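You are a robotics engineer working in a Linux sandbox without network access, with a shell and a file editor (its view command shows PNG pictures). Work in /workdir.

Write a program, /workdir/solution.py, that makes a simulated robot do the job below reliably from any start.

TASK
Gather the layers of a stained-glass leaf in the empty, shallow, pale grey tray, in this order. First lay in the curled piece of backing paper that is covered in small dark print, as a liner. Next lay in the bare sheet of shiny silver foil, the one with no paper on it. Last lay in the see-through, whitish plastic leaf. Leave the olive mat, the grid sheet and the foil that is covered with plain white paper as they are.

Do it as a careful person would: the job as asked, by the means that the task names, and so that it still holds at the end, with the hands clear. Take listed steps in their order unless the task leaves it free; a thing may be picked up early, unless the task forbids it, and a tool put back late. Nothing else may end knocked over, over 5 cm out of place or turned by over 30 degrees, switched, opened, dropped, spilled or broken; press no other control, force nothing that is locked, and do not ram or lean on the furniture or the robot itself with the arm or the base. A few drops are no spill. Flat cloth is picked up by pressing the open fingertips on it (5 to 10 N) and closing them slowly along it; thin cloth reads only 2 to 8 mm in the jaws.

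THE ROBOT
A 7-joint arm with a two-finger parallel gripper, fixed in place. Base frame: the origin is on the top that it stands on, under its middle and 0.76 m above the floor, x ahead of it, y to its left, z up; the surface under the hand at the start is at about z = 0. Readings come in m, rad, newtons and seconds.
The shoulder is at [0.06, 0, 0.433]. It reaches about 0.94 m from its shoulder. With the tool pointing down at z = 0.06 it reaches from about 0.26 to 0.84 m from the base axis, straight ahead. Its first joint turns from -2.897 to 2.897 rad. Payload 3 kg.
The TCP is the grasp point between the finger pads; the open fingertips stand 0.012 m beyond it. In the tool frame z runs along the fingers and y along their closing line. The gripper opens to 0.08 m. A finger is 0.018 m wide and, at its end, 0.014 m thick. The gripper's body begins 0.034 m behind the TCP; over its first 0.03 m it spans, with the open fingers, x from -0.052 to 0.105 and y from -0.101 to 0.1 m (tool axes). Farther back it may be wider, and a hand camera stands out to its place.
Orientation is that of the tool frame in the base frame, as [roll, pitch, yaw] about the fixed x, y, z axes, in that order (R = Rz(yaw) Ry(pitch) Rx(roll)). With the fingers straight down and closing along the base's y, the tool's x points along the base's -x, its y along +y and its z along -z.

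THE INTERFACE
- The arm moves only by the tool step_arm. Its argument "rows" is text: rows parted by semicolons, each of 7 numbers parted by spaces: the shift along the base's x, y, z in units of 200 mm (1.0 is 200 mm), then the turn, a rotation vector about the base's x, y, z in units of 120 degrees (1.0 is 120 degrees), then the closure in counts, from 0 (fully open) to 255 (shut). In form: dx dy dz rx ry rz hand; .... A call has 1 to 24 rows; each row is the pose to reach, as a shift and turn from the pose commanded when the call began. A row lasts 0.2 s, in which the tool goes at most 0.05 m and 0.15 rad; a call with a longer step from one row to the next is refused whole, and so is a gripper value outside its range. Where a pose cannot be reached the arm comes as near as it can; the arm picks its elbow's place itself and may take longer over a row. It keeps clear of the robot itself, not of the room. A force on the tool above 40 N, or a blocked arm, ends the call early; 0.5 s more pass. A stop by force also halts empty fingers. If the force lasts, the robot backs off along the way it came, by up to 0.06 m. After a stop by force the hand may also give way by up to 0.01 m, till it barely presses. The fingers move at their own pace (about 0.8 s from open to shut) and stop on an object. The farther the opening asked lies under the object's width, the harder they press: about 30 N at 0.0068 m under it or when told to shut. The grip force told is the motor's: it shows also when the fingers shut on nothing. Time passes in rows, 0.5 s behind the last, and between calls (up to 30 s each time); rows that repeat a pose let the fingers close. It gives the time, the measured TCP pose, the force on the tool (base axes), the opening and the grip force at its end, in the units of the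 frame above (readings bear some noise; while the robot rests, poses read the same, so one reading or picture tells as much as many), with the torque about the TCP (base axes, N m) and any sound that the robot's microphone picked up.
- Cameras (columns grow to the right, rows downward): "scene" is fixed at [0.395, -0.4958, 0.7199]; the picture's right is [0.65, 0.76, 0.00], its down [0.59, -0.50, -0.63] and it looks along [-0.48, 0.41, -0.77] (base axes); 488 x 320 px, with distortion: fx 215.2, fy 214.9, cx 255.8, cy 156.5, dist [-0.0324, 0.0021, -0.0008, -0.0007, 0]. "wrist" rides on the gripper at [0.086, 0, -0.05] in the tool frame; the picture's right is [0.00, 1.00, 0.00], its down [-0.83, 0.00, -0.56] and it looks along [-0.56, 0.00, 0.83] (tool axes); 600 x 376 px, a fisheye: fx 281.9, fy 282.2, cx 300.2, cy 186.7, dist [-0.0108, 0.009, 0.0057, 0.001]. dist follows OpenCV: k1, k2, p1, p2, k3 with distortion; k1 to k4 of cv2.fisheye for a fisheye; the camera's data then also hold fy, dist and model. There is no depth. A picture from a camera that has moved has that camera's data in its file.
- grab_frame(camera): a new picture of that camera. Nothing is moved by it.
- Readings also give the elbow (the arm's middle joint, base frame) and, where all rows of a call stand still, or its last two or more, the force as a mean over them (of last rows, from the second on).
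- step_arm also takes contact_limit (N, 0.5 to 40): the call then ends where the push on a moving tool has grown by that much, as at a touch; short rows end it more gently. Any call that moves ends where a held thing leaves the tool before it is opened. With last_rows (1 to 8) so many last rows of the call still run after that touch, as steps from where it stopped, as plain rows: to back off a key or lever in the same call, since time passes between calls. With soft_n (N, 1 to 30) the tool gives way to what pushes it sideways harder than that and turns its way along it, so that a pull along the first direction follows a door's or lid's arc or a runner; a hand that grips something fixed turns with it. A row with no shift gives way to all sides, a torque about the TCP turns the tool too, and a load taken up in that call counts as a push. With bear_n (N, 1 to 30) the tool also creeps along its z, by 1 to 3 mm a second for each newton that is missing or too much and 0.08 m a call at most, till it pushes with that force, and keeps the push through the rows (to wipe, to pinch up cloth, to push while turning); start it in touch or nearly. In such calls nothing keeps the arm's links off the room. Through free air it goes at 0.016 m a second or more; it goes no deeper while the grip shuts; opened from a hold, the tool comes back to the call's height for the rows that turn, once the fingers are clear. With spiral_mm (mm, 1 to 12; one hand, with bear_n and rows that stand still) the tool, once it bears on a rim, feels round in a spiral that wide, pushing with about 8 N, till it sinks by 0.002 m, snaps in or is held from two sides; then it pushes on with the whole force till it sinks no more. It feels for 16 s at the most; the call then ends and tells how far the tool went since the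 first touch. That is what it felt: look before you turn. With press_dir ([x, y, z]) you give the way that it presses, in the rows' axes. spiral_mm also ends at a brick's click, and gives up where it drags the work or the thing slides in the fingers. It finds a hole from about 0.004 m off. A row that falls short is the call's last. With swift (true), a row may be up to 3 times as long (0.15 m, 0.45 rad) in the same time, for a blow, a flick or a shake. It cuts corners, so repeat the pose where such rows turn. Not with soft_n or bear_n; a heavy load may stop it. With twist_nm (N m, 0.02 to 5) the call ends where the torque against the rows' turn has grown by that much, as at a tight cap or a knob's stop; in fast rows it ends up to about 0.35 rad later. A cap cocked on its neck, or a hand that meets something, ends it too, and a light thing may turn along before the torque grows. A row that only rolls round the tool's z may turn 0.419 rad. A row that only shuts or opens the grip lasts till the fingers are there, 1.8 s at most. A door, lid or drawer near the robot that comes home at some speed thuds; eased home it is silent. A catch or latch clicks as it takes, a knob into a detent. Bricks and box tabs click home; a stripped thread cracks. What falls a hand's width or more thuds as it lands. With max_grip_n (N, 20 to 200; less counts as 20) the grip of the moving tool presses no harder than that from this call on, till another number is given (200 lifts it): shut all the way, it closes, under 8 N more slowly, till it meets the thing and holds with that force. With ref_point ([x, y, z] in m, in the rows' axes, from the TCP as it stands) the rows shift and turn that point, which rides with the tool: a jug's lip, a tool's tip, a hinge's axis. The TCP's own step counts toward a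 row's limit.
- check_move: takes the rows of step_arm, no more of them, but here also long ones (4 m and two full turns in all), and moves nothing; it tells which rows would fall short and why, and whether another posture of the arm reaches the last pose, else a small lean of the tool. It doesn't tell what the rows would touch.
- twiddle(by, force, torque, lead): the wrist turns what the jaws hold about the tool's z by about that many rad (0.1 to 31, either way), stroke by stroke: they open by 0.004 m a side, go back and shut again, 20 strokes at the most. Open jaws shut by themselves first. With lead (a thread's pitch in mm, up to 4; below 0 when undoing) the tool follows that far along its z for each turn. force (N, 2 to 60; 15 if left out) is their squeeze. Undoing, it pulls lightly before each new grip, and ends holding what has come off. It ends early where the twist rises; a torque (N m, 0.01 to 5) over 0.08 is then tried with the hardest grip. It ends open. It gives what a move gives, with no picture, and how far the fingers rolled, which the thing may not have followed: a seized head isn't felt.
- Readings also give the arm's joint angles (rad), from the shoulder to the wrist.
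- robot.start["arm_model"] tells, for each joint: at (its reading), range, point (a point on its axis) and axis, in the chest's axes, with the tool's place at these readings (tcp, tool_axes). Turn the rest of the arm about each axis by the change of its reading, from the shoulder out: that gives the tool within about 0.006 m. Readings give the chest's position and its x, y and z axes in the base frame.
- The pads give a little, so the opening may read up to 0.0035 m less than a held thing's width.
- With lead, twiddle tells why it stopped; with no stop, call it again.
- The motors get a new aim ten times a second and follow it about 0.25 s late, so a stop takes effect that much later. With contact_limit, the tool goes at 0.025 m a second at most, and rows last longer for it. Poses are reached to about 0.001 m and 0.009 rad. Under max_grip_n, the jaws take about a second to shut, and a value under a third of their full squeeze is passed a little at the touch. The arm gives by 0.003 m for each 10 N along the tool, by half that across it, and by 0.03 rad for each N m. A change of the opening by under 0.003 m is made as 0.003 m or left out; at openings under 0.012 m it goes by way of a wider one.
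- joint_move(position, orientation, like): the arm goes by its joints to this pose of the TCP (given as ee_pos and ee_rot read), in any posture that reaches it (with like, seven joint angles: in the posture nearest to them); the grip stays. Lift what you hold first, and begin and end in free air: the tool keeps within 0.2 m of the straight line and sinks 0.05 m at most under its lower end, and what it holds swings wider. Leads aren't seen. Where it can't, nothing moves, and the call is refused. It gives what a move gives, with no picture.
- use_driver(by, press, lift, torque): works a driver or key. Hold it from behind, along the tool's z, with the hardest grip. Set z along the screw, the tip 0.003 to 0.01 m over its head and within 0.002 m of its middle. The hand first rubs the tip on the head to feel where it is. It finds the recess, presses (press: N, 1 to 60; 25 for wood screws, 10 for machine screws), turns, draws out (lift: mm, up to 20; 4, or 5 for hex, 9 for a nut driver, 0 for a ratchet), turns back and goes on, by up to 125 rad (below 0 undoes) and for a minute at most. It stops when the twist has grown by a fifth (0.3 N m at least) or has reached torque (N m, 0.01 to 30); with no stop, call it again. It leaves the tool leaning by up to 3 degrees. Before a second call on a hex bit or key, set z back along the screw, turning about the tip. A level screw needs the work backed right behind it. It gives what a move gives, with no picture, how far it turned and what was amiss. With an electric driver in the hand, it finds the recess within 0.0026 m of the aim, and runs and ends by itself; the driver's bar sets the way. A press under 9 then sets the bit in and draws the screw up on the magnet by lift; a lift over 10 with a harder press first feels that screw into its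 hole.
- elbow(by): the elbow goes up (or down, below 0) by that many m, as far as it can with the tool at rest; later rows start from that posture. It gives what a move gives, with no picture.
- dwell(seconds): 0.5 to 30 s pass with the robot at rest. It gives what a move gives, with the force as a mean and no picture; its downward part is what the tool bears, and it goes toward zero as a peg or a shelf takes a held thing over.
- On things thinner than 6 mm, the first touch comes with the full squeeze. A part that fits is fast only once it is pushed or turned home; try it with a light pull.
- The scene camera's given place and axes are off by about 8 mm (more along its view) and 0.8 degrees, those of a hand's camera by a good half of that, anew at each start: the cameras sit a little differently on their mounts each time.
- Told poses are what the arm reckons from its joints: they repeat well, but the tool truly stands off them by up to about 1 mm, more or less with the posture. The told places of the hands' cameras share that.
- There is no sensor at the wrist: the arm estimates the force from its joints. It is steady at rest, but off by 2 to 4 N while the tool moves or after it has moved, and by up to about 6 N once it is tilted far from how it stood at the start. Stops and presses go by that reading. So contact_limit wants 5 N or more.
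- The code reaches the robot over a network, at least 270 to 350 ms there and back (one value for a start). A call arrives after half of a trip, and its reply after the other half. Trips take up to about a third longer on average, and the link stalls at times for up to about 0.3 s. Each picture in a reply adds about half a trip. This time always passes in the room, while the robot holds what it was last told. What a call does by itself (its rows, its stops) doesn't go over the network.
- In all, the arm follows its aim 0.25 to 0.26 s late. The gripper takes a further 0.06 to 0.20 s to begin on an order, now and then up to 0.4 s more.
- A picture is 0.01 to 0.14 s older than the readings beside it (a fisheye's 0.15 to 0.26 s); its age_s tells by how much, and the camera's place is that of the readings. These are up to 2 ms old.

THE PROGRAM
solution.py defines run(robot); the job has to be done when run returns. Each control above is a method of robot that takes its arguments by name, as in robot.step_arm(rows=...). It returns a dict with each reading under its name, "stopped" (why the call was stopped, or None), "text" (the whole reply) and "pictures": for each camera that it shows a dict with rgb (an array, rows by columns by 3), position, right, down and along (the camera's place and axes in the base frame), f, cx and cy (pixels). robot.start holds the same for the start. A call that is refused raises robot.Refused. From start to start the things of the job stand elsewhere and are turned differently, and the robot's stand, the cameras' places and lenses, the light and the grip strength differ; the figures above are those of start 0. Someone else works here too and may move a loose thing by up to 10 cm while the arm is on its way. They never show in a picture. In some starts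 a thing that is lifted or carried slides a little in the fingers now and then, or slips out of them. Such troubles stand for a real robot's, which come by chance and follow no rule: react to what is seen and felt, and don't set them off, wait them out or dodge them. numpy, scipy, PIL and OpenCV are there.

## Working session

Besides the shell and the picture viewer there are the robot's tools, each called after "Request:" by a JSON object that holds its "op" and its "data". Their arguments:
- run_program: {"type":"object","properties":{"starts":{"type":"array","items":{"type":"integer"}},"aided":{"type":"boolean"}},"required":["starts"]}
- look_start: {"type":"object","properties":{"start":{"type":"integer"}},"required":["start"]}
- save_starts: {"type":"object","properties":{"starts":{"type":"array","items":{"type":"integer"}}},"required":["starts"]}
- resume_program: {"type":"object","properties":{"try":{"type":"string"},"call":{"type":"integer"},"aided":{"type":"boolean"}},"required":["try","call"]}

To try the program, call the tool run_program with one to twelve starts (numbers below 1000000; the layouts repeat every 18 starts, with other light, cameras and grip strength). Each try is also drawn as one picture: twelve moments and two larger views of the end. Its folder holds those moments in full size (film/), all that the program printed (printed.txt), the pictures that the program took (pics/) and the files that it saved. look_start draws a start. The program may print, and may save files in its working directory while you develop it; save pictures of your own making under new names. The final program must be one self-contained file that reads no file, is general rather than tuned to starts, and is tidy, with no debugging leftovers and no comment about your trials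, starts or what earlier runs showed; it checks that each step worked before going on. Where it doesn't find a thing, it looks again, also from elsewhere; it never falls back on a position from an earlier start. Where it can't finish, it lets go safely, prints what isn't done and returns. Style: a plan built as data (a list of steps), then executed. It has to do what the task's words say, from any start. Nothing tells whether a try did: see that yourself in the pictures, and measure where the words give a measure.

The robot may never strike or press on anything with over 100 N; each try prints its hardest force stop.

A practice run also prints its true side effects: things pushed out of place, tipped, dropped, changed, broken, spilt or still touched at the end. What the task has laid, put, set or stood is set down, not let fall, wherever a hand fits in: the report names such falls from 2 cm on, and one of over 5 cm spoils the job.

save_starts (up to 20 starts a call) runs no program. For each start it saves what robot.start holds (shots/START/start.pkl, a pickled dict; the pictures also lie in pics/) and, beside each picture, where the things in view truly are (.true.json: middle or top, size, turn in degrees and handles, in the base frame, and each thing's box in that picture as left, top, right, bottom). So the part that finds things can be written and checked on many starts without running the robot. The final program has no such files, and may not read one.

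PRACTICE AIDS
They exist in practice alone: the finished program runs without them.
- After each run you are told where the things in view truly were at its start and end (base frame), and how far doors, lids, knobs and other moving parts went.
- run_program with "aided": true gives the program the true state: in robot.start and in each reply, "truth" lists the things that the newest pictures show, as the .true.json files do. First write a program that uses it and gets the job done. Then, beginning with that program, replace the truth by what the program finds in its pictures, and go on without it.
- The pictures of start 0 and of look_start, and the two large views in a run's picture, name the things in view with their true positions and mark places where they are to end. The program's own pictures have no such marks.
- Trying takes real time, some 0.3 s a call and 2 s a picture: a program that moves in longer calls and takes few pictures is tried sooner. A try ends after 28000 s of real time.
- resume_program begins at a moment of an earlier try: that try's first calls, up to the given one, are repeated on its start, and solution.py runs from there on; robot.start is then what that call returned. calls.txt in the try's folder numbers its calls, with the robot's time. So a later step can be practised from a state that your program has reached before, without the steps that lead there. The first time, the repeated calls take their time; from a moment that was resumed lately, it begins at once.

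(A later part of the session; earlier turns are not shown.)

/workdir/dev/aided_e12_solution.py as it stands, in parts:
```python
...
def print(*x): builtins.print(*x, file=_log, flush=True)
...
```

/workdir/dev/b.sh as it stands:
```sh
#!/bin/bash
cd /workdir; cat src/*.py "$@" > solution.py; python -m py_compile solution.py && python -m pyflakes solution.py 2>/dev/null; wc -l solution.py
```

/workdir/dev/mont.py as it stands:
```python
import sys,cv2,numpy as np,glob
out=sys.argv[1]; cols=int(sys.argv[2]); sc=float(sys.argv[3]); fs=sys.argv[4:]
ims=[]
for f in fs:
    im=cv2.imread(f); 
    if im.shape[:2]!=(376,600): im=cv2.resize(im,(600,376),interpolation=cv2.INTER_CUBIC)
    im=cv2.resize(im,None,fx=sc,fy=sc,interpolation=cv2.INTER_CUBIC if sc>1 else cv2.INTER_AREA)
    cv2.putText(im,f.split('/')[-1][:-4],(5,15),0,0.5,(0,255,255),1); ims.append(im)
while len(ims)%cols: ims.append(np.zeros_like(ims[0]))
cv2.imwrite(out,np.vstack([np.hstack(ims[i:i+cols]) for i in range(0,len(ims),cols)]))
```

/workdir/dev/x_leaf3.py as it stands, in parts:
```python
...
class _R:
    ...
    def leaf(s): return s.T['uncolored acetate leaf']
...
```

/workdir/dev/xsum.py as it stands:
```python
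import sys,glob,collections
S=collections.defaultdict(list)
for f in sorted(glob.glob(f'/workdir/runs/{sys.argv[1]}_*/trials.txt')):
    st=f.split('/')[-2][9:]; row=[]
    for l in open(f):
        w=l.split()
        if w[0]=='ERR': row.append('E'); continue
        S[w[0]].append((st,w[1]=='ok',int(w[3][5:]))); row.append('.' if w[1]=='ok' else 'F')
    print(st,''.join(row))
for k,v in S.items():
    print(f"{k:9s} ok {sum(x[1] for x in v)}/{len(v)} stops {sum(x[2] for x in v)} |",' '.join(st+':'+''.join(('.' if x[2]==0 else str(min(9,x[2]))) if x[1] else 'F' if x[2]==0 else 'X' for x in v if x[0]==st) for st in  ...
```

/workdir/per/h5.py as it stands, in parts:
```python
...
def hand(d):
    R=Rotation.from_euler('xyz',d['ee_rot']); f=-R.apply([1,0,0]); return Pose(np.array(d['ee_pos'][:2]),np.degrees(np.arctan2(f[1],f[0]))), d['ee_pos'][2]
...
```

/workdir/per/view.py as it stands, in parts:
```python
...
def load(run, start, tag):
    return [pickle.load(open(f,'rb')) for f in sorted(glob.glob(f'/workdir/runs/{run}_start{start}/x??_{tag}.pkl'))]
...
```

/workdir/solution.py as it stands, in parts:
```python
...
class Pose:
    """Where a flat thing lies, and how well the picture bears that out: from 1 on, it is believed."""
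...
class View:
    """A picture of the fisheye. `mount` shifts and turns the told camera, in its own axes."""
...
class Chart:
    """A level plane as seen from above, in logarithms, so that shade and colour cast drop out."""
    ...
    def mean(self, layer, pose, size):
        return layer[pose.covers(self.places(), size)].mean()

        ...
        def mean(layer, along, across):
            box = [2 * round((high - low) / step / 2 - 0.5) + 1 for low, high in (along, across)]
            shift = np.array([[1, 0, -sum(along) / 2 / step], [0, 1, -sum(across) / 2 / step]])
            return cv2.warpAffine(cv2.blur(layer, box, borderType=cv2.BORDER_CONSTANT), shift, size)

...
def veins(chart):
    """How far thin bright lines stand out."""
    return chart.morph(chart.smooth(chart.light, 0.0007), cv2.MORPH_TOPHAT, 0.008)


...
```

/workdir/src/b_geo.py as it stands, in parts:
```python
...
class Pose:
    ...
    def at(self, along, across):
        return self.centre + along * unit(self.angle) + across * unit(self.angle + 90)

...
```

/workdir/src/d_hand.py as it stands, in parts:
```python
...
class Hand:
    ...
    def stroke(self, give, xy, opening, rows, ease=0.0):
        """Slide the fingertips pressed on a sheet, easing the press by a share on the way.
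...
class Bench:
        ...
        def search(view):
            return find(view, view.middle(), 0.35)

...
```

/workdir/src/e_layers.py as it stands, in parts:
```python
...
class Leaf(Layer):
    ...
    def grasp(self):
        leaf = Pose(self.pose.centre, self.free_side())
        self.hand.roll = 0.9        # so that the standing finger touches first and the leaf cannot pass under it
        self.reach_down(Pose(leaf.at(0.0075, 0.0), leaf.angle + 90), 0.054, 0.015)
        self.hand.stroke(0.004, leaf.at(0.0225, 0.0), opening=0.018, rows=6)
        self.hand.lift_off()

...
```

Request:
{"op": "run_program", "data": {"starts": [235,215,212,202], "aided": true}}

```text
start 235: the program ran to its end; ended at 553 s after 330 calls; force stops 9, the hardest at 40 N; side effects: none; picture: runs/053_start235/film.png
truly, at the start (base frame, m): printed backing paper middle [0.298, 0.115, 0.004], its own corners [[0.289, 0.068, 0.01], [0.357, 0.069, 0.001], [0.356, 0.163, 0.0], [0.287, 0.162, 0.01]], 77% lying open; marker tray middle [0.2, 0.505, 0.011], turned 94.0 degrees; flat foil piece middle [0.58, 0.05, 0.0], its own corners [[0.514, -0.005, 0.0], [0.653, 0.005, 0.0], [0.646, 0.105, 0.0], [0.507, 0.095, 0.0]], 100% lying open; uncolored acetate leaf middle [0.135, 0.352, 0.0], its own corners [[0.101, 0.343, 0.0], [0.145, 0.317, 0.0], [0.164, 0.36, 0.0], [0.127, 0.386, 0.0]], 100% lying open; embossing folder cover middle [-0.3, 0.372, 0.049], turned to -0.0 degrees (shut 0.0, open 99.0); press bed middle [-0.3, 0.375, 0.04], slid to 0.0 (shut 0.0, open 0.23); glue stick middle [-0.12, 0.56, 0.049], turned 0.0 degrees; glue bottle middle [-0.05, 0.55, 0.088], turned 0.0 degrees; tape dispenser middle [-0.27, 0.545, 0.036], turned 0.0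 degrees; pencil middle [-0.07, 0.35, 0.004], turned 80.0 degrees; press roller middle [-0.415, 0.375, 0.071], turned to 0.0 degrees (shut 0.0, open 360.0); eraser middle [-0.12, 0.235, 0.006], turned 15.0 degrees; embossing press middle [-0.415, 0.375, 0.059], turned 0.0 degrees; press crank middle [-0.415, 0.249, 0.103], turned to 0.0 degrees (shut 0.0, open 360.0); pen pot middle [0.05, 0.535, 0.049], turned 0.0 degrees; stapler arm middle [-0.479, 0.55, 0.041], turned to -0.0 degrees (shut 0.0, open 9.0)
truly, at the end (base frame, m): printed backing paper middle [0.298, 0.115, 0.004], its own corners [[0.289, 0.068, 0.01], [0.357, 0.069, 0.001], [0.356, 0.163, 0.0], [0.287, 0.162, 0.01]], 77% lying open; marker tray middle [0.2, 0.505, 0.011], turned 94.0 degrees; flat foil piece middle [0.58, 0.05, 0.0], its own corners [[0.514, -0.005, 0.0], [0.653, 0.005, 0.0], [0.646, 0.105, 0.0], [0.507, 0.095, 0.0]], 100% lying open; uncolored acetate leaf middle [0.125, 0.332, 0.008], its own corners [[0.094, 0.329, 0.0], [0.133, 0.298, 0.007], [0.147, 0.337, 0.0], [0.119, 0.365, 0.017]], 100% lying open; bone folder middle [0.265, 0.338, 0.003], turned 10.0 degrees; grid paper sheet middle [0.198, 0.15, 0.0], its own corners [[-0.018, 0.01, 0.0], [0.414, 0.01, 0.0], [0.414, 0.29, 0.0], [-0.018, 0.29, 0.0]], 100% lying open; white backing paper middle [0.191, 0.145, 0.003], its own corners [[0.13, 0.084, 0.001], [0.221, 0.13, 0.018], [0.257, 0.205, 0.007], [0.11, 0.172, 0.001]], 95% lying open; crinkled foil piece middle [0.186, 0.134, 0.002], its own corners [[0.131, 0.073, 0.0], [0.243, 0.1, 0.004], [0.239, 0.194, 0.004], [0.115, 0.166, 0.001]], 100% lying open; pencil middle [-0.07, 0.35, 0.004], turned 80.0 degrees; pen pot middle [0.05, 0.535, 0.049], turned 0.0 degrees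; silicone mat middle [0.233, 0.117, 0.001], its own corners [[0.184, 0.024, 0.001], [0.326, 0.068, 0.001], [0.283, 0.21, 0.001], [0.14, 0.166, 0.001]], 100% lying open; marker middle [0.384, 0.224, 0.008], turned 5.0 degrees; eraser middle [-0.12, 0.235, 0.006], turned 15.0 degrees; marker middle [0.413, 0.258, 0.008], turned 176.0 degrees; glue bottle middle [-0.05, 0.55, 0.088], turned 0.0 degrees; brush tip cap middle [0.377, 0.179, 0.008], turned -23.0 degrees
truly, parts that move: embossing folder cover turns from 0 (shut) to 99 (open) degrees: -0 at the start, -0 to -0 on the way, -0 at the end; press bed slides from 0 (shut) to 230 (open) mm: 0 at the start, 0 to 0 on the way, 0 at the end; press roller turns from 0 (shut) to 360 (open) degrees: 0 at the start, 0 to 0 on the way, 0 at the end; press crank turns from 0 (shut) to 360 (open) degrees: 0 at the start, 0 to 0 on the way, 0 at the end; stapler arm turns from 0 (shut) to 9 (open) degrees: -0 at the start, -0 to -0 on the way, -0 at the end; alcohol spray bottle trigger turns from 0 (shut) to 20 (open) degrees: -0 at the start, -0 to -0 on the way, -0 at the end

start 215: the program ran to its end; ended at 540 s after 330 calls; force stops 6, the hardest at 40 N; side effects: none; picture: runs/053_start215/film.png
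truly, at the start (base frame, m): printed backing paper middle [0.298, 0.115, 0.004], its own corners [[0.289, 0.068, 0.01], [0.357, 0.069, 0.001], [0.356, 0.163, 0.0], [0.287, 0.162, 0.01]], 77% lying open; marker tray middle [0.243, 0.524, 0.011], turned -89.0 degrees; flat foil piece middle [0.58, 0.05, 0.0], its own corners [[0.514, -0.005, 0.0], [0.653, 0.005, 0.0], [0.646, 0.105, 0.0], [0.507, 0.095, 0.0]], 100% lying open; uncolored acetate leaf middle [0.135, 0.352, 0.0], its own corners [[0.101, 0.343, 0.0], [0.145, 0.317, 0.0], [0.164, 0.36, 0.0], [0.127, 0.386, 0.0]], 100% lying open; glue stick middle [-0.12, 0.56, 0.049], turned 0.0 degrees; glue bottle middle [-0.05, 0.55, 0.088], turned 0.0 degrees; tape dispenser middle [-0.27, 0.545, 0.036], turned 0.0 degrees; embossing folder cover middle [-0.3, 0.372, 0.049], turned to -0.0 degrees (shut 0.0, open 99.0); press bed middle [-0.3, 0.375, 0.04], slid to 0.0 (shut 0.0, open 0.23); pen pot middle [0.05, 0.535, 0.049], turned 0.0 degrees; pencil middle [-0.07, 0.35, 0.004], turned 80.0 degrees; eraser middle [-0.12, 0.235, 0.006], turned 15.0 degrees; embossing press middle [-0.415, 0.375, 0.059], turned 0.0 degrees; press crank middle [-0.415, 0.249, 0.103], turned to 0.0 degrees (shut 0.0, open 360.0)
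truly, at the end (base frame, m): printed backing paper middle [0.298, 0.115, 0.004], its own corners [[0.289, 0.068, 0.01], [0.357, 0.069, 0.001], [0.356, 0.163, 0.0], [0.287, 0.162, 0.01]], 77% lying open; marker tray middle [0.243, 0.524, 0.011], turned -89.0 degrees; flat foil piece middle [0.58, 0.05, 0.0], its own corners [[0.514, -0.005, 0.0], [0.653, 0.005, 0.0], [0.646, 0.105, 0.0], [0.507, 0.095, 0.0]], 100% lying open; uncolored acetate leaf middle [0.123, 0.336, 0.009], its own corners [[0.093, 0.341, 0.001], [0.123, 0.301, 0.01], [0.142, 0.331, 0.002], [0.127, 0.368, 0.016]], 92% lying open; bone folder middle [0.263, 0.339, 0.003], turned 9.0 degrees; grid paper sheet middle [0.198, 0.15, 0.0], its own corners [[-0.018, 0.01, 0.0], [0.414, 0.01, 0.0], [0.414, 0.29, 0.0], [-0.018, 0.29, 0.0]], 100% lying open; white backing paper middle [0.191, 0.145, 0.003], its own corners [[0.13, 0.084, 0.001], [0.221, 0.13, 0.018], [0.257, 0.205, 0.007], [0.11, 0.172, 0.001]], 95% lying open; crinkled foil piece middle [0.186, 0.134, 0.002], its own corners [[0.131, 0.073, 0.0], [0.243, 0.1, 0.004], [0.239, 0.194, 0.004], [0.115, 0.166, 0.001]], 100% lying open; pencil middle [-0.07, 0.35, 0.004], turned 80.0 degrees; pen pot middle [0.05, 0.535, 0.049], turned 0.0 degrees; silicone mat middle [0.233, 0.117, 0.001], its own corners [[0.184, 0.024, 0.001], [0.326, 0.068, 0.001], [0.283, 0.21, 0.001], [0.14, 0.166, 0.001]], 100% lying open; marker middle [0.384, 0.224, 0.008], turned 5.0 degrees; eraser middle [-0.12, 0.235, 0.006], turned 15.0 degrees; marker middle [0.413, 0.258, 0.008], turned 176.0 degrees; glue bottle middle [-0.05, 0.55, 0.088], turned 0.0 degrees; brush tip cap middle [0.377, 0.179, 0.008], turned -23.0 degrees
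truly, parts that move: embossing folder cover turns from 0 (shut) to 99 (open) degrees: -0 at the start, -0 to -0 on the way, -0 at the end; press bed slides from 0 (shut) to 230 (open) mm: 0 at the start, 0 to 0 on the way, 0 at the end; press crank turns from 0 (shut) to 360 (open) degrees: 0 at the start, 0 to 0 on the way, 0 at the end; alcohol spray bottle trigger turns from 0 (shut) to 20 (open) degrees: -0 at the start, -0 to -0 on the way, -0 at the end

start 212: the program ran to its end; ended at 562 s after 330 calls; force stops 7, the hardest at 40 N; side effects: none; picture: runs/053_start212/film.png
truly, at the start (base frame, m): printed backing paper middle [0.298, 0.115, 0.004], its own corners [[0.289, 0.068, 0.01], [0.357, 0.069, 0.001], [0.356, 0.163, 0.0], [0.287, 0.162, 0.01]], 77% lying open; marker tray middle [0.237, 0.502, 0.011], turned -101.0 degrees; flat foil piece middle [0.58, 0.05, 0.0], its own corners [[0.514, -0.005, 0.0], [0.653, 0.005, 0.0], [0.646, 0.105, 0.0], [0.507, 0.095, 0.0]], 100% lying open; uncolored acetate leaf middle [0.135, 0.352, 0.0], its own corners [[0.101, 0.343, 0.0], [0.145, 0.317, 0.0], [0.164, 0.36, 0.0], [0.127, 0.386, 0.0]], 100% lying open; pen pot middle [0.05, 0.535, 0.049], turned 0.0 degrees; bone folder middle [0.263, 0.34, 0.003], turned 8.0 degrees; glue bottle middle [-0.05, 0.55, 0.088], turned 0.0 degrees; lid middle [0.39, 0.54, 0.066], turned 0.0 degrees; pencil middle [-0.07, 0.35, 0.004], turned 80.0 degrees; bead jar middle [0.39, 0.54, 0.034], turned 0.0 degrees; fine tip cap middle [0.397, 0.3, 0.008], turned 28.0 degrees; grid paper sheet middle [0.198, 0.15, 0.0], its own corners [[-0.018, 0.01, 0.0], [0.414, 0.01, 0.0], [0.414, 0.29, 0.0], [-0.018, 0.29, 0.0]], 100% lying open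; white backing paper middle [0.191, 0.145, 0.003], its own corners [[0.13, 0.084, 0.001], [0.221, 0.13, 0.018], [0.257, 0.205, 0.007], [0.11, 0.172, 0.001]], 95% lying open; alcohol spray bottle trigger middle [0.469, 0.54, 0.18], turned to -0.0 degrees (shut 0.0, open 20.0); fine tip cap middle [0.419, 0.335, 0.007], turned 176.0 degrees; crinkled foil piece middle [0.186, 0.134, 0.002], its own corners [[0.131, 0.073, 0.0], [0.243, 0.1, 0.004], [0.239, 0.194, 0.004], [0.115, 0.166, 0.001]], 100% lying open
truly, at the end (base frame, m): printed backing paper middle [0.298, 0.115, 0.004], its own corners [[0.289, 0.068, 0.01], [0.357, 0.069, 0.001], [0.356, 0.163, 0.0], [0.287, 0.162, 0.01]], 77% lying open; marker tray middle [0.237, 0.502, 0.011], turned -101.0 degrees; flat foil piece middle [0.58, 0.05, 0.0], its own corners [[0.514, -0.005, 0.0], [0.653, 0.005, 0.0], [0.646, 0.105, 0.0], [0.507, 0.095, 0.0]], 100% lying open; uncolored acetate leaf middle [0.121, 0.334, 0.007], its own corners [[0.089, 0.332, 0.0], [0.126, 0.299, 0.006], [0.145, 0.335, 0.001], [0.117, 0.367, 0.014]], 100% lying open; bone folder middle [0.263, 0.34, 0.003], turned 8.0 degrees; grid paper sheet middle [0.198, 0.15, 0.0], its own corners [[-0.018, 0.01, 0.0], [0.414, 0.01, 0.0], [0.414, 0.29, 0.0], [-0.018, 0.29, 0.0]], 100% lying open; white backing paper middle [0.191, 0.145, 0.003], its own corners [[0.13, 0.084, 0.001], [0.221, 0.13, 0.018], [0.257, 0.205, 0.007], [0.11, 0.172, 0.001]], 95% lying open; crinkled foil piece middle [0.186, 0.134, 0.002], its own corners [[0.131, 0.073, 0.0], [0.243, 0.1, 0.004], [0.239, 0.194, 0.004], [0.115, 0.166, 0.001]], 100% lying open; pen pot middle [0.05, 0.535, 0.049], turned 0.0 degrees; pencil middle [-0.07, 0.35, 0.004], turned 80.0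 degrees; silicone mat middle [0.233, 0.117, 0.001], its own corners [[0.184, 0.024, 0.001], [0.326, 0.068, 0.001], [0.283, 0.21, 0.001], [0.14, 0.166, 0.001]], 100% lying open; fine tip cap middle [0.397, 0.3, 0.008], turned 28.0 degrees; marker middle [0.384, 0.224, 0.008], turned 5.0 degrees; glue bottle middle [-0.05, 0.55, 0.088], turned 0.0 degrees; marker middle [0.413, 0.258, 0.008], turned 176.0 degrees; eraser middle [-0.12, 0.235, 0.006], turned 15.0 degrees
truly, parts that move: alcohol spray bottle trigger turns from 0 (shut) to 20 (open) degrees: -0 at the start, -0 to -0 on the way, -0 at the end

start 202: the program ran to its end; ended at 149 s after 102 calls; force stops 0; side effects: none; picture: runs/053_start202/film.png
truly, at the start (base frame, m): printed backing paper middle [0.248, 0.165, 0.004], its own corners [[0.239, 0.118, 0.01], [0.307, 0.119, 0.001], [0.306, 0.213, 0.0], [0.237, 0.212, 0.01]], 77% lying open; marker tray middle [0.195, 0.565, 0.011], turned 175.0 degrees; flat foil piece middle [0.53, 0.1, 0.0], its own corners [[0.464, 0.045, 0.0], [0.603, 0.055, 0.0], [0.596, 0.155, 0.0], [0.457, 0.145, 0.0]], 100% lying open; uncolored acetate leaf middle [0.085, 0.402, 0.0], its own corners [[0.051, 0.393, 0.0], [0.095, 0.367, 0.0], [0.114, 0.41, 0.0], [0.077, 0.436, 0.0]], 100% lying open; alcohol spray bottle trigger middle [0.419, 0.59, 0.18], turned to -0.0 degrees (shut 0.0, open 20.0); lid middle [0.34, 0.59, 0.066], turned 0.0 degrees; bone folder middle [0.213, 0.39, 0.003], turned 8.0 degrees; fine tip cap middle [0.347, 0.35, 0.008], turned 28.0 degrees; fine tip cap middle [0.369, 0.385, 0.007], turned 176.0 degrees; fine tip cap middle [0.387, 0.386, 0.007], turned 9.0 degrees; marker middle [0.363, 0.308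, 0.008], turned 176.0 degrees; marker middle [0.334, 0.274, 0.008], turned 5.0 degrees; bead jar middle [0.34, 0.59, 0.034], turned 0.0 degrees; marker middle [0.399, 0.31, 0.007], turned 9.0 degrees; alcohol spray bottle middle [0.45, 0.59, 0.112], turned 0.0 degrees; fine tip cap middle [0.42, 0.338, 0.007], turned -176.0 degrees
truly, at the end (base frame, m): printed backing paper middle [0.248, 0.165, 0.004], its own corners [[0.239, 0.118, 0.01], [0.307, 0.119, 0.001], [0.306, 0.213, 0.0], [0.237, 0.212, 0.01]], 77% lying open; marker tray middle [0.195, 0.565, 0.011], turned 175.0 degrees; flat foil piece middle [0.53, 0.1, 0.0], its own corners [[0.464, 0.045, 0.0], [0.603, 0.055, 0.0], [0.596, 0.155, 0.0], [0.457, 0.145, 0.0]], 100% lying open; uncolored acetate leaf middle [0.12, 0.416, 0.0], its own corners [[0.086, 0.407, 0.0], [0.13, 0.382, 0.0], [0.149, 0.425, 0.001], [0.111, 0.45, 0.0]], 100% lying open; bone folder middle [0.214, 0.389, 0.003], turned 9.0 degrees; pen pot middle [0.0, 0.585, 0.049], turned 0.0 degrees; grid paper sheet middle [0.148, 0.2, 0.0], its own corners [[-0.068, 0.06, 0.0], [0.364, 0.06, 0.0], [0.364, 0.34, 0.0], [-0.068, 0.34, 0.0]], 100% lying open; white backing paper middle [0.141, 0.195, 0.003], its own corners [[0.08, 0.134, 0.001], [0.171, 0.18, 0.018], [0.207, 0.255, 0.007], [0.06, 0.222, 0.001]], 95% lying open; crinkled foil piece middle [0.136, 0.184, 0.002], its own corners [[0.081, 0.123, 0.0], [0.193, 0.15, 0.004], [0.189, 0.244, 0.004], [0.065, 0.216, 0.001]], 100% lying open; pencil middle [-0.12, 0.4, 0.004], turned 80.0 degrees; marker middle [0.334, 0.274, 0.008], turned 5.0 degrees; marker middle [0.363, 0.308, 0.008], turned 176.0 degrees; silicone mat middle [0.183, 0.167, 0.001], its own corners [[0.134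, 0.074, 0.001], [0.276, 0.118, 0.001], [0.233, 0.26, 0.001], [0.09, 0.216, 0.001]], 100% lying open; bead jar middle [0.34, 0.59, 0.034], turned 0.0 degrees; lid middle [0.34, 0.59, 0.066], turned 0.0 degrees; brush tip cap middle [0.327, 0.229, 0.008], turned -23.0 degrees
truly, parts that move: alcohol spray bottle trigger turns from 0 (shut) to 20 (open) degrees: -0 at the start, -0 to -0 on the way, -0 at the end
```

```bash
cd /workdir; python3 dev/xsum.py 053; grep -h -v "stops0" runs/053_start*/trials.txt | cut -c1-190; echo; grep -h FAIL runs/053_start*/trials.txt | cut -c1-150
```

```text
202 ..............
212 .........F......................
215 ......F......F..................
235 ..................E.............
p_G       ok 30/31 stops 0 | 202:....... 212:........ 215:...F.... 235:........
p_F       ok 29/31 stops 5 | 202:....... 212:1...X... 215:......X. 235:......1.
G         ok 23/23 stops 3 | 212:..1..... 215:........ 235:..2....
F         ok 24/24 stops 9 | 212:..2..1.. 215:.3....11 235:..1.....
p_F ok   side17 stops1 pre0 top8 12.7/6/w54/o1.0 12.9/4/w54/o1.0! 12.9/9/w54/o1.0 12.9/10/w45/o1.0
p_F FAIL side14 stops2 pre0 top0 12.8/6/w53/o1.0 13.2/1/w54/o1.0! 13.4/2/w54/o1.0! 13.1/1/w54/o1.0 12.9/15/w45/o1.0
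G ok   side23 stops1 pre13 z57 top76 o0.66 w16.8 13.3/0/w55/o1.0! 13.1/10/w55/o1.0 13.3/3/w17/o0.71 28.0/-1/w17/o0.67
F ok   side24 stops2 pre14 z56 top76 o0.71 w17.5 12.9/15/w55/o1.0 13.3/3/w55/o1.0! 13.3/2/w55/o1.0! 12.9/11/w55/o1.0 13.6/7/w18/o0.73 25.6/-1/w18/o0.7
F ok   side26 stops1 pre14 z56 top76 o0.68 w17.2 13.2/0/w55/o1.0! 13.0/10/w55/o1.0 13.8/1/w17/o0.75 26.6/-2/w17/o0.72
p_F FAIL side28 stops1 pre1 top1 12.8/5/w55/o1.0 12.8/11/w55/o1.0 13.1/-0/w45/o1.0!
F ok   side27 stops3 pre18 z55 top70 o0.7 w17.0 13.0/0/w55/o0.92! 13.6/-0/w55/o0.93! 12.9/8/w55/o0.92 12.9/8/w55/o0.92 13.6/5/w17/o0.76! 13.3/8/w17/o0.77 13.6/7/w17/o0.77 25.9/-1/w17/o0.74
F ok   side14 stops1 pre18 z55 top69 o0.67 w17.0 12.6/34/w52/o0.92 12.9/0/w52/o0.92! 12.6/34/w52/o0.91 14.7/-0/w17/o0.76 30.9/-2/w17/o0.69
F ok   side22 stops1 pre18 z55 top72 o0.64 w16.5 12.8/4/w52/o0.92 12.8/14/w55/o0.92 13.8/2/w17/o0.72! 27.2/-1/w17/o0.7
p_F ok   side19 stops1 pre0 top7 13.1/7/w54/o1.0 13.1/12/w54/o1.0 13.1/5/w45/o1.0 12.9/38/w45/o1.0!
ERR the fingertips do not slide
F ok   side24 stops1 pre16 z59 top79 o0.59 w16.8 13.1/2/w55/o1.0 13.4/-1/w55/o1.0! 13.3/1/w55/o1.0 15.2/1/w17/o0.67 30.6/-1/w17/o0.6
G ok   side34 stops2 pre16 z60 top81 o0.62 w16.8 13.0/6/w55/o1.0 14.1/2/w55/o1.0! 13.2/12/w55/o1.0 13.1/15/w55/o1.0 13.4/6/w17/o0.64! 26.0/-0/w17/o0.59

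p_F FAIL side14 stops2 pre0 top0 12.8/6/w53/o1.0 13.2/1/w54/o1.0! 13.4/2/w54/o1.0! 13.1/1/w54/o1.0 12.9/15/w45/o1.0
p_G FAIL side26 stops0 pre1 top1 12.9/5/w54/o1.0 12.9/11/w54/o1.0 12.9/0/w45/o1.0
p_F FAIL side28 stops1 pre1 top1 12.8/5/w55/o1.0 12.8/11/w55/o1.0 13.1/-0/w45/o1.0!
```

```bash
cd /workdir; python3 - <<'E'
p='src/e_layers.py'; s=open(p).read()
s=s.replace("self.hand.roll = 0.9        #","self.hand.roll = 1.0        #")
s=s.replace("self.hand.stroke(0.004, leaf.at(0.0225, 0.0), opening=0.018, rows=6)","self.hand.stroke(0.0035, leaf.at(0.0225, 0.0), opening=0.018, rows=6, ease=0.7)")
open(p,'w').write(s)
E
cat dev/tw6.py; for s in 235 478; do echo == $s; cat runs/050_start$s/printed.txt; grep -n "leaf" runs/050_start$s/log.txt | grep -v "^.*find_leaf" | cut -c1-140 | head -50; done
```

```text
def tweak(robot, spy):
    """Drop each layer once on the way, to try the recovery."""
    v = variant(robot, 4); _say('variant', v)
    orig = Layer.carry
    def carry(self):
        if type(self) is Leaf and v < 3 and not getattr(self, 'dropped', False):
            self.dropped = True
            g = self.goal_in(self.bench.tray); h = self.hand.pose()
            share = {Paper: (0.02, 0.3, 0.6, 0.97), Foil: (0.02, 0.15, 0.75, 0.97), Leaf: (0.02, 0.1, 0.5, 0.97)}[type(self)][v]
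            w = self.hand.aim[4]
            self.hand.go(h.centre+(g.centre-h.centre)*share, yaw=h.angle+(g.angle-h.angle)*share)
            self.hand.move(opening=w+0.03, rows=3); self.hand.move(opening=w, rows=4); self.hand.move(opening=w)
            _say('DROPPED', share, self.hand.reading['gripper_width'])
            self.bench.look(); _say(spy.st(spy.key()))
        return orig(self)
    Layer.carry = carry
== 235
Could not pick up the leaf: the fingertips do not come to rest
Could not see the leaf lie in the tray: it does not show there
The paper, the foil and the leaf lie in the tray.
98:== find the plastic leaf
107:== draw the leaf clear of the tray
108:== pick up the leaf
124:  #108 pic x19_pick_leaf p[141, 356, 65] w54.0
127:== find the plastic leaf
132:== draw the leaf clear of the tray
133:== pick up the leaf
143:  #126 pic x22_pick_leaf p[152, 348, 65] w17.4
145:== carry the leaf to the tray
152:  #132 pic x23_carry_leaf p[156, 365, 65] w18.3
156:  #135 pic x24_carry_leaf p[200, 492, 66] w18.3
159:== lay the leaf in
163:  #139 pic x25_lay_leaf p[193, 526, 45] w18.3
170:== see the leaf lie in the tray
173:  #149 pic x26_see_leaf p[199, 492, 170] w80.1
177:== find the plastic leaf
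182:== draw the leaf clear of the tray
192:  #171 pic x29_draw_leaf p[127, 354, 170] w79.8
194:  #174 pic x30_draw_leaf p[129, 339, 110] w79.8
196:== pick up the leaf
206:  #184 pic x31_pick_leaf p[147, 352, 65] w16.5
208:== carry the leaf to the tray
211:  #187 pic x32_carry_leaf p[200, 492, 64] w16.5
214:== lay the leaf in
218:  #191 pic x33_lay_leaf p[193, 525, 45] w16.5
225:== see the leaf lie in the tray
228:  #201 pic x34_see_leaf p[199, 492, 170] w79.8
== 478
Could not see the leaf lie in the tray: it does not show there
The paper, the foil and the leaf lie in the tray.
95:== find the plastic leaf
104:== draw the leaf clear of the tray
112:  #104 pic x19_draw_leaf p[135, 393, 170] w79.9
114:  #107 pic x20_draw_leaf p[129, 384, 110] w79.9
116:== pick up the leaf
126:  #117 pic x21_pick_leaf p[150, 394, 64] w16.6
128:== carry the leaf to the tray
135:  #123 pic x22_carry_leaf p[160, 411, 65] w17.8
139:  #126 pic x23_carry_leaf p[246, 518, 65] w17.8
142:== lay the leaf in
146:  #130 pic x24_lay_leaf p[242, 557, 45] w17.8
153:== see the leaf lie in the tray
156:  #140 pic x25_see_leaf p[244, 518, 169] w79.9
160:== find the plastic leaf
165:== draw the leaf clear of the tray
173:  #160 pic x28_draw_leaf p[129, 407, 170] w79.7
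175:  #163 pic x29_draw_leaf p[116, 399, 110] w79.7
177:== pick up the leaf
187:  #173 pic x30_pick_leaf p[142, 412, 65] w17.0
189:== carry the leaf to the tray
192:  #176 pic x31_carry_leaf p[245, 518, 65] w17.0
195:== lay the leaf in
199:  #180 pic x32_lay_leaf p[242, 556, 45] w17.0
206:== see the leaf lie in the tray
209:  #190 pic x33_see_leaf p[245, 518, 169] w79.9
```

```bash
cd /workdir; python3 dev/mont.py /tmp/m.png 2 1.0 runs/050_start235/x24_carry_leaf.png runs/050_start235/x32_carry_leaf.png runs/050_start478/x23_carry_leaf.png runs/050_start478/x31_carry_leaf.png; sed -n 145,160p runs/050_start235/log.txt | cut -c1-220; sed -n 128,142p runs/050_start478/log.txt | cut -c1-220; cat src/c_find.py | grep -n "def veins" -A14
```

```text
== carry the leaf to the tray
  #127 t238 p[156.0,365.3,65.0] y91 r-0.1 F[-0.9,0.6,0.2] w17.4 g1.5   aceta c[154,366,58] top72 o0.55 [[141,351,37],[156,335,67],[165,378,56],[151,397,51]]
  #128 t244 p[155.8,365.1,64.9] y91 r-0.1 F[-1.0,0.4,0.1] w48.3 g0.1   aceta c[125,362,4] top9 o1.0 [[95,347,1],[140,330,5],[150,376,1],[111,394,3]]
  #129 t246 p[155.8,365.1,64.8] y91 r-0.1 F[-1.0,0.5,0.2] w18.3 g0.0   aceta c[125,362,4] top9 o1.0 [[95,347,1],[140,330,5],[150,376,1],[111,394,3]]
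  #130 t248 p[155.8,365.1,64.8] y91 r-0.1 F[-1.0,0.4,0.1] w18.3 g0.1   aceta c[125,362,4] top9 o1.0 [[95,347,1],[140,330,5],[150,376,1],[111,394,3]]
DROPPED 0.1 0.0183
  #131 t249 p[155.8,365.1,64.8] y91 r-0.1 F[-1.0,0.4,0.2] w18.3 g0.1   aceta c[125,362,4] top9 o1.0 [[95,347,1],[140,330,5],[150,376,1],[111,394,3]]
  #132 pic x23_carry_leaf p[156, 365, 65] w18.3
aceta c[125,362,4] top9 o1.0 [[95,347,1],[140,330,5],[150,376,1],[111,394,3]]
  #133 t251 p[199.8,491.8,65.6] y94 r+0.2 F[-0.1,-1.5,-0.2] w18.3 g0.1   aceta c[125,362,4] top9 o1.0 [[95,347,1],[140,330,5],[150,376,1],[111,394,3]]
  #134 t252 p[199.9,491.9,65.6] y94 r+0.1 F[-0.6,-1.4,-0.5] w18.3 g0.1   aceta c[125,362,4] top9 o1.0 [[95,347,1],[140,330,5],[150,376,1],[111,394,3]]
  #135 pic x24_carry_leaf p[200, 492, 66] w18.3
    fit_tray [199, 504] a95 r1.23 | tray[200, 505] 94.0
    fit_tray [199, 504] a95 r1.24 | tray[200, 505] 94.0
== lay the leaf in
  #136 t255 p[193.0,525.5,64.6] y94 r+0.1 F[-0.1,-0.4,0.1] w18.3 g0.0   aceta c[125,362,4] top9 o1.0 [[95,347,1],[140,330,5],[150,376,1],[111,394,3]]
== carry the leaf to the tray
  #118 t222 p[159.6,411.0,64.7] y90 r+0.0 F[-1.5,-1.7,-1.8] w16.6 g1.6   aceta c[156,410,58] top72 o0.64 [[139,398,39],[157,379,69],[166,418,55],[156,442,54]]
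  #119 t224 p[159.5,410.6,64.6] y90 r+0.0 F[-1.6,-1.7,-1.8] w47.8 g0.0   aceta c[128,413,5] top9 o1.0 [[97,401,1],[141,380,9],[154,423,0],[117,446,4]]
  #120 t226 p[159.5,410.6,64.6] y90 r+0.0 F[-1.6,-1.6,-1.9] w17.8 g0.0   aceta c[128,413,5] top9 o1.0 [[97,401,1],[141,380,9],[154,423,0],[117,446,4]]
  #121 t227 p[159.5,410.6,64.6] y90 r+0.0 F[-1.6,-1.6,-1.9] w17.8 g0.0   aceta c[128,413,5] top9 o1.0 [[97,401,1],[141,380,9],[154,423,0],[117,446,4]]
DROPPED 0.1 0.0178
  #122 t228 p[159.5,410.6,64.6] y90 r+0.0 F[-1.6,-1.6,-1.9] w17.8 g0.0   aceta c[128,413,5] top9 o1.0 [[97,401,1],[141,380,9],[154,423,0],[117,446,4]]
  #123 pic x22_carry_leaf p[160, 411, 65] w17.8
aceta c[128,413,5] top9 o1.0 [[97,401,1],[141,380,9],[154,423,0],[117,446,4]]
  #124 t230 p[245.9,518.5,64.8] y92 r-0.1 F[0.9,-1.4,-1.6] w17.8 g0.2   aceta c[128,413,5] top9 o1.0 [[97,401,1],[141,380,9],[154,423,0],[117,446,4]]
  #125 t231 p[245.5,518.4,64.9] y92 r-0.1 F[0.8,-1.4,-1.6] w17.8 g0.0   aceta c[128,413,5] top9 o1.0 [[97,401,1],[141,380,9],[154,423,0],[117,446,4]]
  #126 pic x23_carry_leaf p[246, 518, 65] w17.8
    fit_tray [244, 530] a92 r1.33 | tray[243, 528] -88.0
    fit_tray [243, 530] a92 r1.33 | tray[243, 528] -88.0
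== lay the leaf in
120:def veins(chart):
121-    """How far thin bright lines stand out."""
122-    return chart.morph(chart.smooth(chart.light, 0.0007), cv2.MORPH_TOPHAT, 0.008)
123-
124-
125-def patches(mean, layer, count, distance, size):
126-    """A layer's means over square patches that stand in a circle."""
127-    places = [distance * unit(angle) for angle in np.arange(count) * 360 / count]
128-    return np.array([mean(layer, span(size, x), span(size, y)) for x, y in places])
129-
130-
131-def cluttered(chart):
132-    """Where there are hard edges or colours, and so no bare table."""
133-    return (chart.morph(chart.light, cv2.MORPH_GRADIENT, 0.008) > 0.3) | ~chart.pale()
134-
```

View /tmp/m.png

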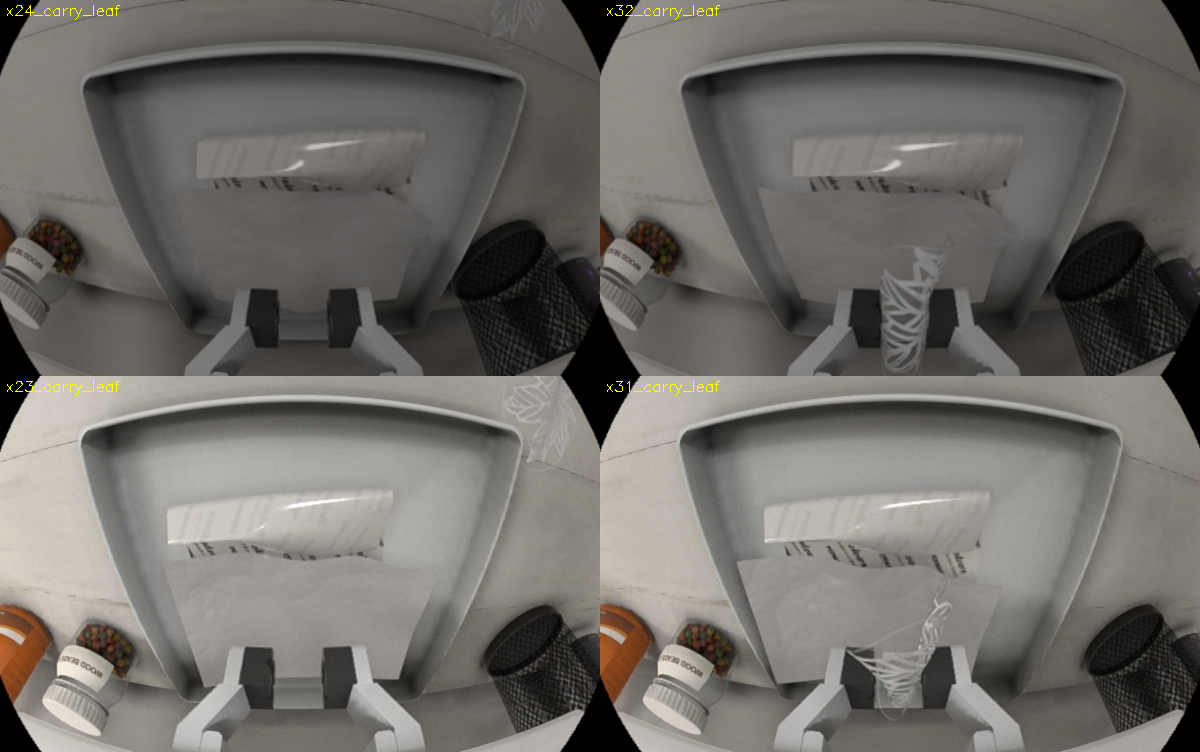

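```bash
cd /workdir; python3 - <<'E'
import glob,re,collections
held=collections.defaultdict(list); empty=collections.defaultdict(list)
for f in sorted(glob.glob('runs/0[45]*/log.txt')):
    for l in open(f):
        m=re.search(r'p\[([-\d.]+),([-\d.]+),([-\d.]+)\].* w([\d.]+) g([-\d.]+).*aceta c\[([-\d]+),([-\d]+),([-\d]+)\]',l)
        if not m: continue
        z,w,g,lz=float(m[3]),float(m[4]),float(m[5]),int(m[8])
        if z>55 and 15<w<20:
            (held if lz>35 else empty)[f.split('/')[1]].append(g)
print('held',dict(held)); print('empty',dict(empty))
E
```

```text
held {'050_start114': [1.3, 1.7, 0.9, 2.1, 1.1], '050_start215': [1.9, 2.9, 2.4, 2.3, 2.5], '050_start235': [1.5, 1.9, 1.5, 0.7, 0.6, 0.4, 0.4, 0.2], '050_start237': [1.4, 1.2, 1.6, 1.3, 1.4], '050_start478': [1.9, 2.2, 1.6, 0.6, 0.2, 1.0, 1.1, 1.2]}
empty {'050_start235': [0.0, 0.1, 0.1, 0.1, 0.1, 0.0], '050_start478': [0.0, 0.0, 0.0, 0.2, 0.0, 0.1]}
```

```bash
cd /workdir; dev/b.sh; cat > /tmp/ih.py <<'E'
import sys,glob,pickle
sys.path.insert(0,'/workdir')
from solution import *
for f in sorted(glob.glob('runs/05*/x*_leaf.pkl')):
    if not any(k in f for k in ('pick','carry','lay')): continue
    d=pickle.load(open(f,'rb'))
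    if d['ee_pos'][2]>0.08: continue
    t=[t for t in d['truth'] or [] if 'acetate' in t['name']]
    held = bool(t) and t[0]['centre'][2]>0.03
    view=View(d['pic'],d['mount'])
    yaw=Rotation.from_euler('xyz',d['ee_rot']).as_euler('ZXY',degrees=True)[0]
    hand=Pose(np.array(d['ee_pos'][:2]),yaw)
    chart=Chart(view,hand.centre,0.05,d['ee_pos'][2],0.0005,whole=True)
    lines=veins(chart)
    print(f[5:-4].ljust(32),'HELD ' if held else 'empty',' '.join(f"{chart.mean(lines,Pose(hand.at(a,0),hand.angle),(0.012,0.01)):.3f}" for a in np.arange(-0.018,0.031,0.006)))
E
python3 /tmp/ih.py
```

```text
978 solution.py
050_start114/x21_pick_leaf       HELD  0.171 0.286 0.368 0.484 0.379 0.190 0.098 0.037 0.017
050_start114/x22_carry_leaf      HELD  0.065 0.117 0.123 0.169 0.193 0.166 0.124 0.088 0.060
050_start114/x23_lay_leaf        HELD  0.067 0.118 0.132 0.344 0.485 0.360 0.244 0.138 0.068
050_start215/x23_pick_leaf       HELD  0.109 0.231 0.201 0.095 0.074 0.087 0.083 0.053 0.031
050_start215/x24_carry_leaf      HELD  0.103 0.179 0.198 0.165 0.125 0.100 0.064 0.027 0.019
050_start215/x25_lay_leaf        HELD  0.150 0.238 0.283 0.269 0.210 0.180 0.148 0.084 0.031
050_start235/x19_pick_leaf       empty 0.006 0.006 0.016 0.028 0.033 0.030 0.027 0.031 0.025
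050_start235/x22_pick_leaf       HELD  0.111 0.087 0.101 0.116 0.091 0.068 0.053 0.024 0.014
050_start235/x23_carry_leaf      empty 0.077 0.104 0.121 0.101 0.056 0.012 0.006 0.004 0.004
050_start235/x24_carry_leaf      empty 0.017 0.020 0.014 0.017 0.041 0.025 0.001 0.002 0.002
050_start235/x25_lay_leaf        empty 0.016 0.028 0.030 0.028 0.029 0.044 0.032 0.001 0.002
050_start235/x31_pick_leaf       HELD  0.195 0.164 0.150 0.134 0.118 0.113 0.093 0.070 0.056
050_start235/x32_carry_leaf      HELD  0.185 0.206 0.226 0.225 0.212 0.276 0.304 0.233 0.166
050_start235/x33_lay_leaf        HELD  0.225 0.281 0.357 0.375 0.348 0.370 0.337 0.267 0.222
050_start237/x21_pick_leaf       empty 0.000 0.001 0.020 0.050 0.037 0.019 0.026 0.015 0.005
050_start237/x24_pick_leaf       HELD  0.031 0.139 0.244 0.202 0.133 0.083 0.051 0.045 0.033
050_start237/x25_carry_leaf      HELD  0.018 0.049 0.077 0.090 0.112 0.113 0.096 0.113 0.130
050_start237/x26_lay_leaf        HELD  0.028 0.066 0.145 0.261 0.307 0.241 0.152 0.112 0.134
050_start478/x21_pick_leaf       HELD  0.207 0.305 0.351 0.411 0.326 0.180 0.092 0.049 0.024
050_start478/x22_carry_leaf      empty 0.070 0.099 0.061 0.024 0.017 0.012 0.008 0.007 0.010
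050_start478/x23_carry_leaf      empty 0.008 0.014 0.023 0.034 0.021 0.023 0.033 0.012 0.002
050_start478/x24_lay_leaf        empty 0.020 0.034 0.034 0.022 0.015 0.017 0.044 0.036 0.003
050_start478/x30_pick_leaf       HELD  0.165 0.281 0.250 0.238 0.187 0.156 0.140 0.067 0.029
050_start478/x31_carry_leaf      HELD  0.063 0.117 0.135 0.144 0.120 0.103 0.069 0.041 0.033
050_start478/x32_lay_leaf        HELD  0.057 0.111 0.166 0.241 0.222 0.171 0.122 0.068 0.043
```

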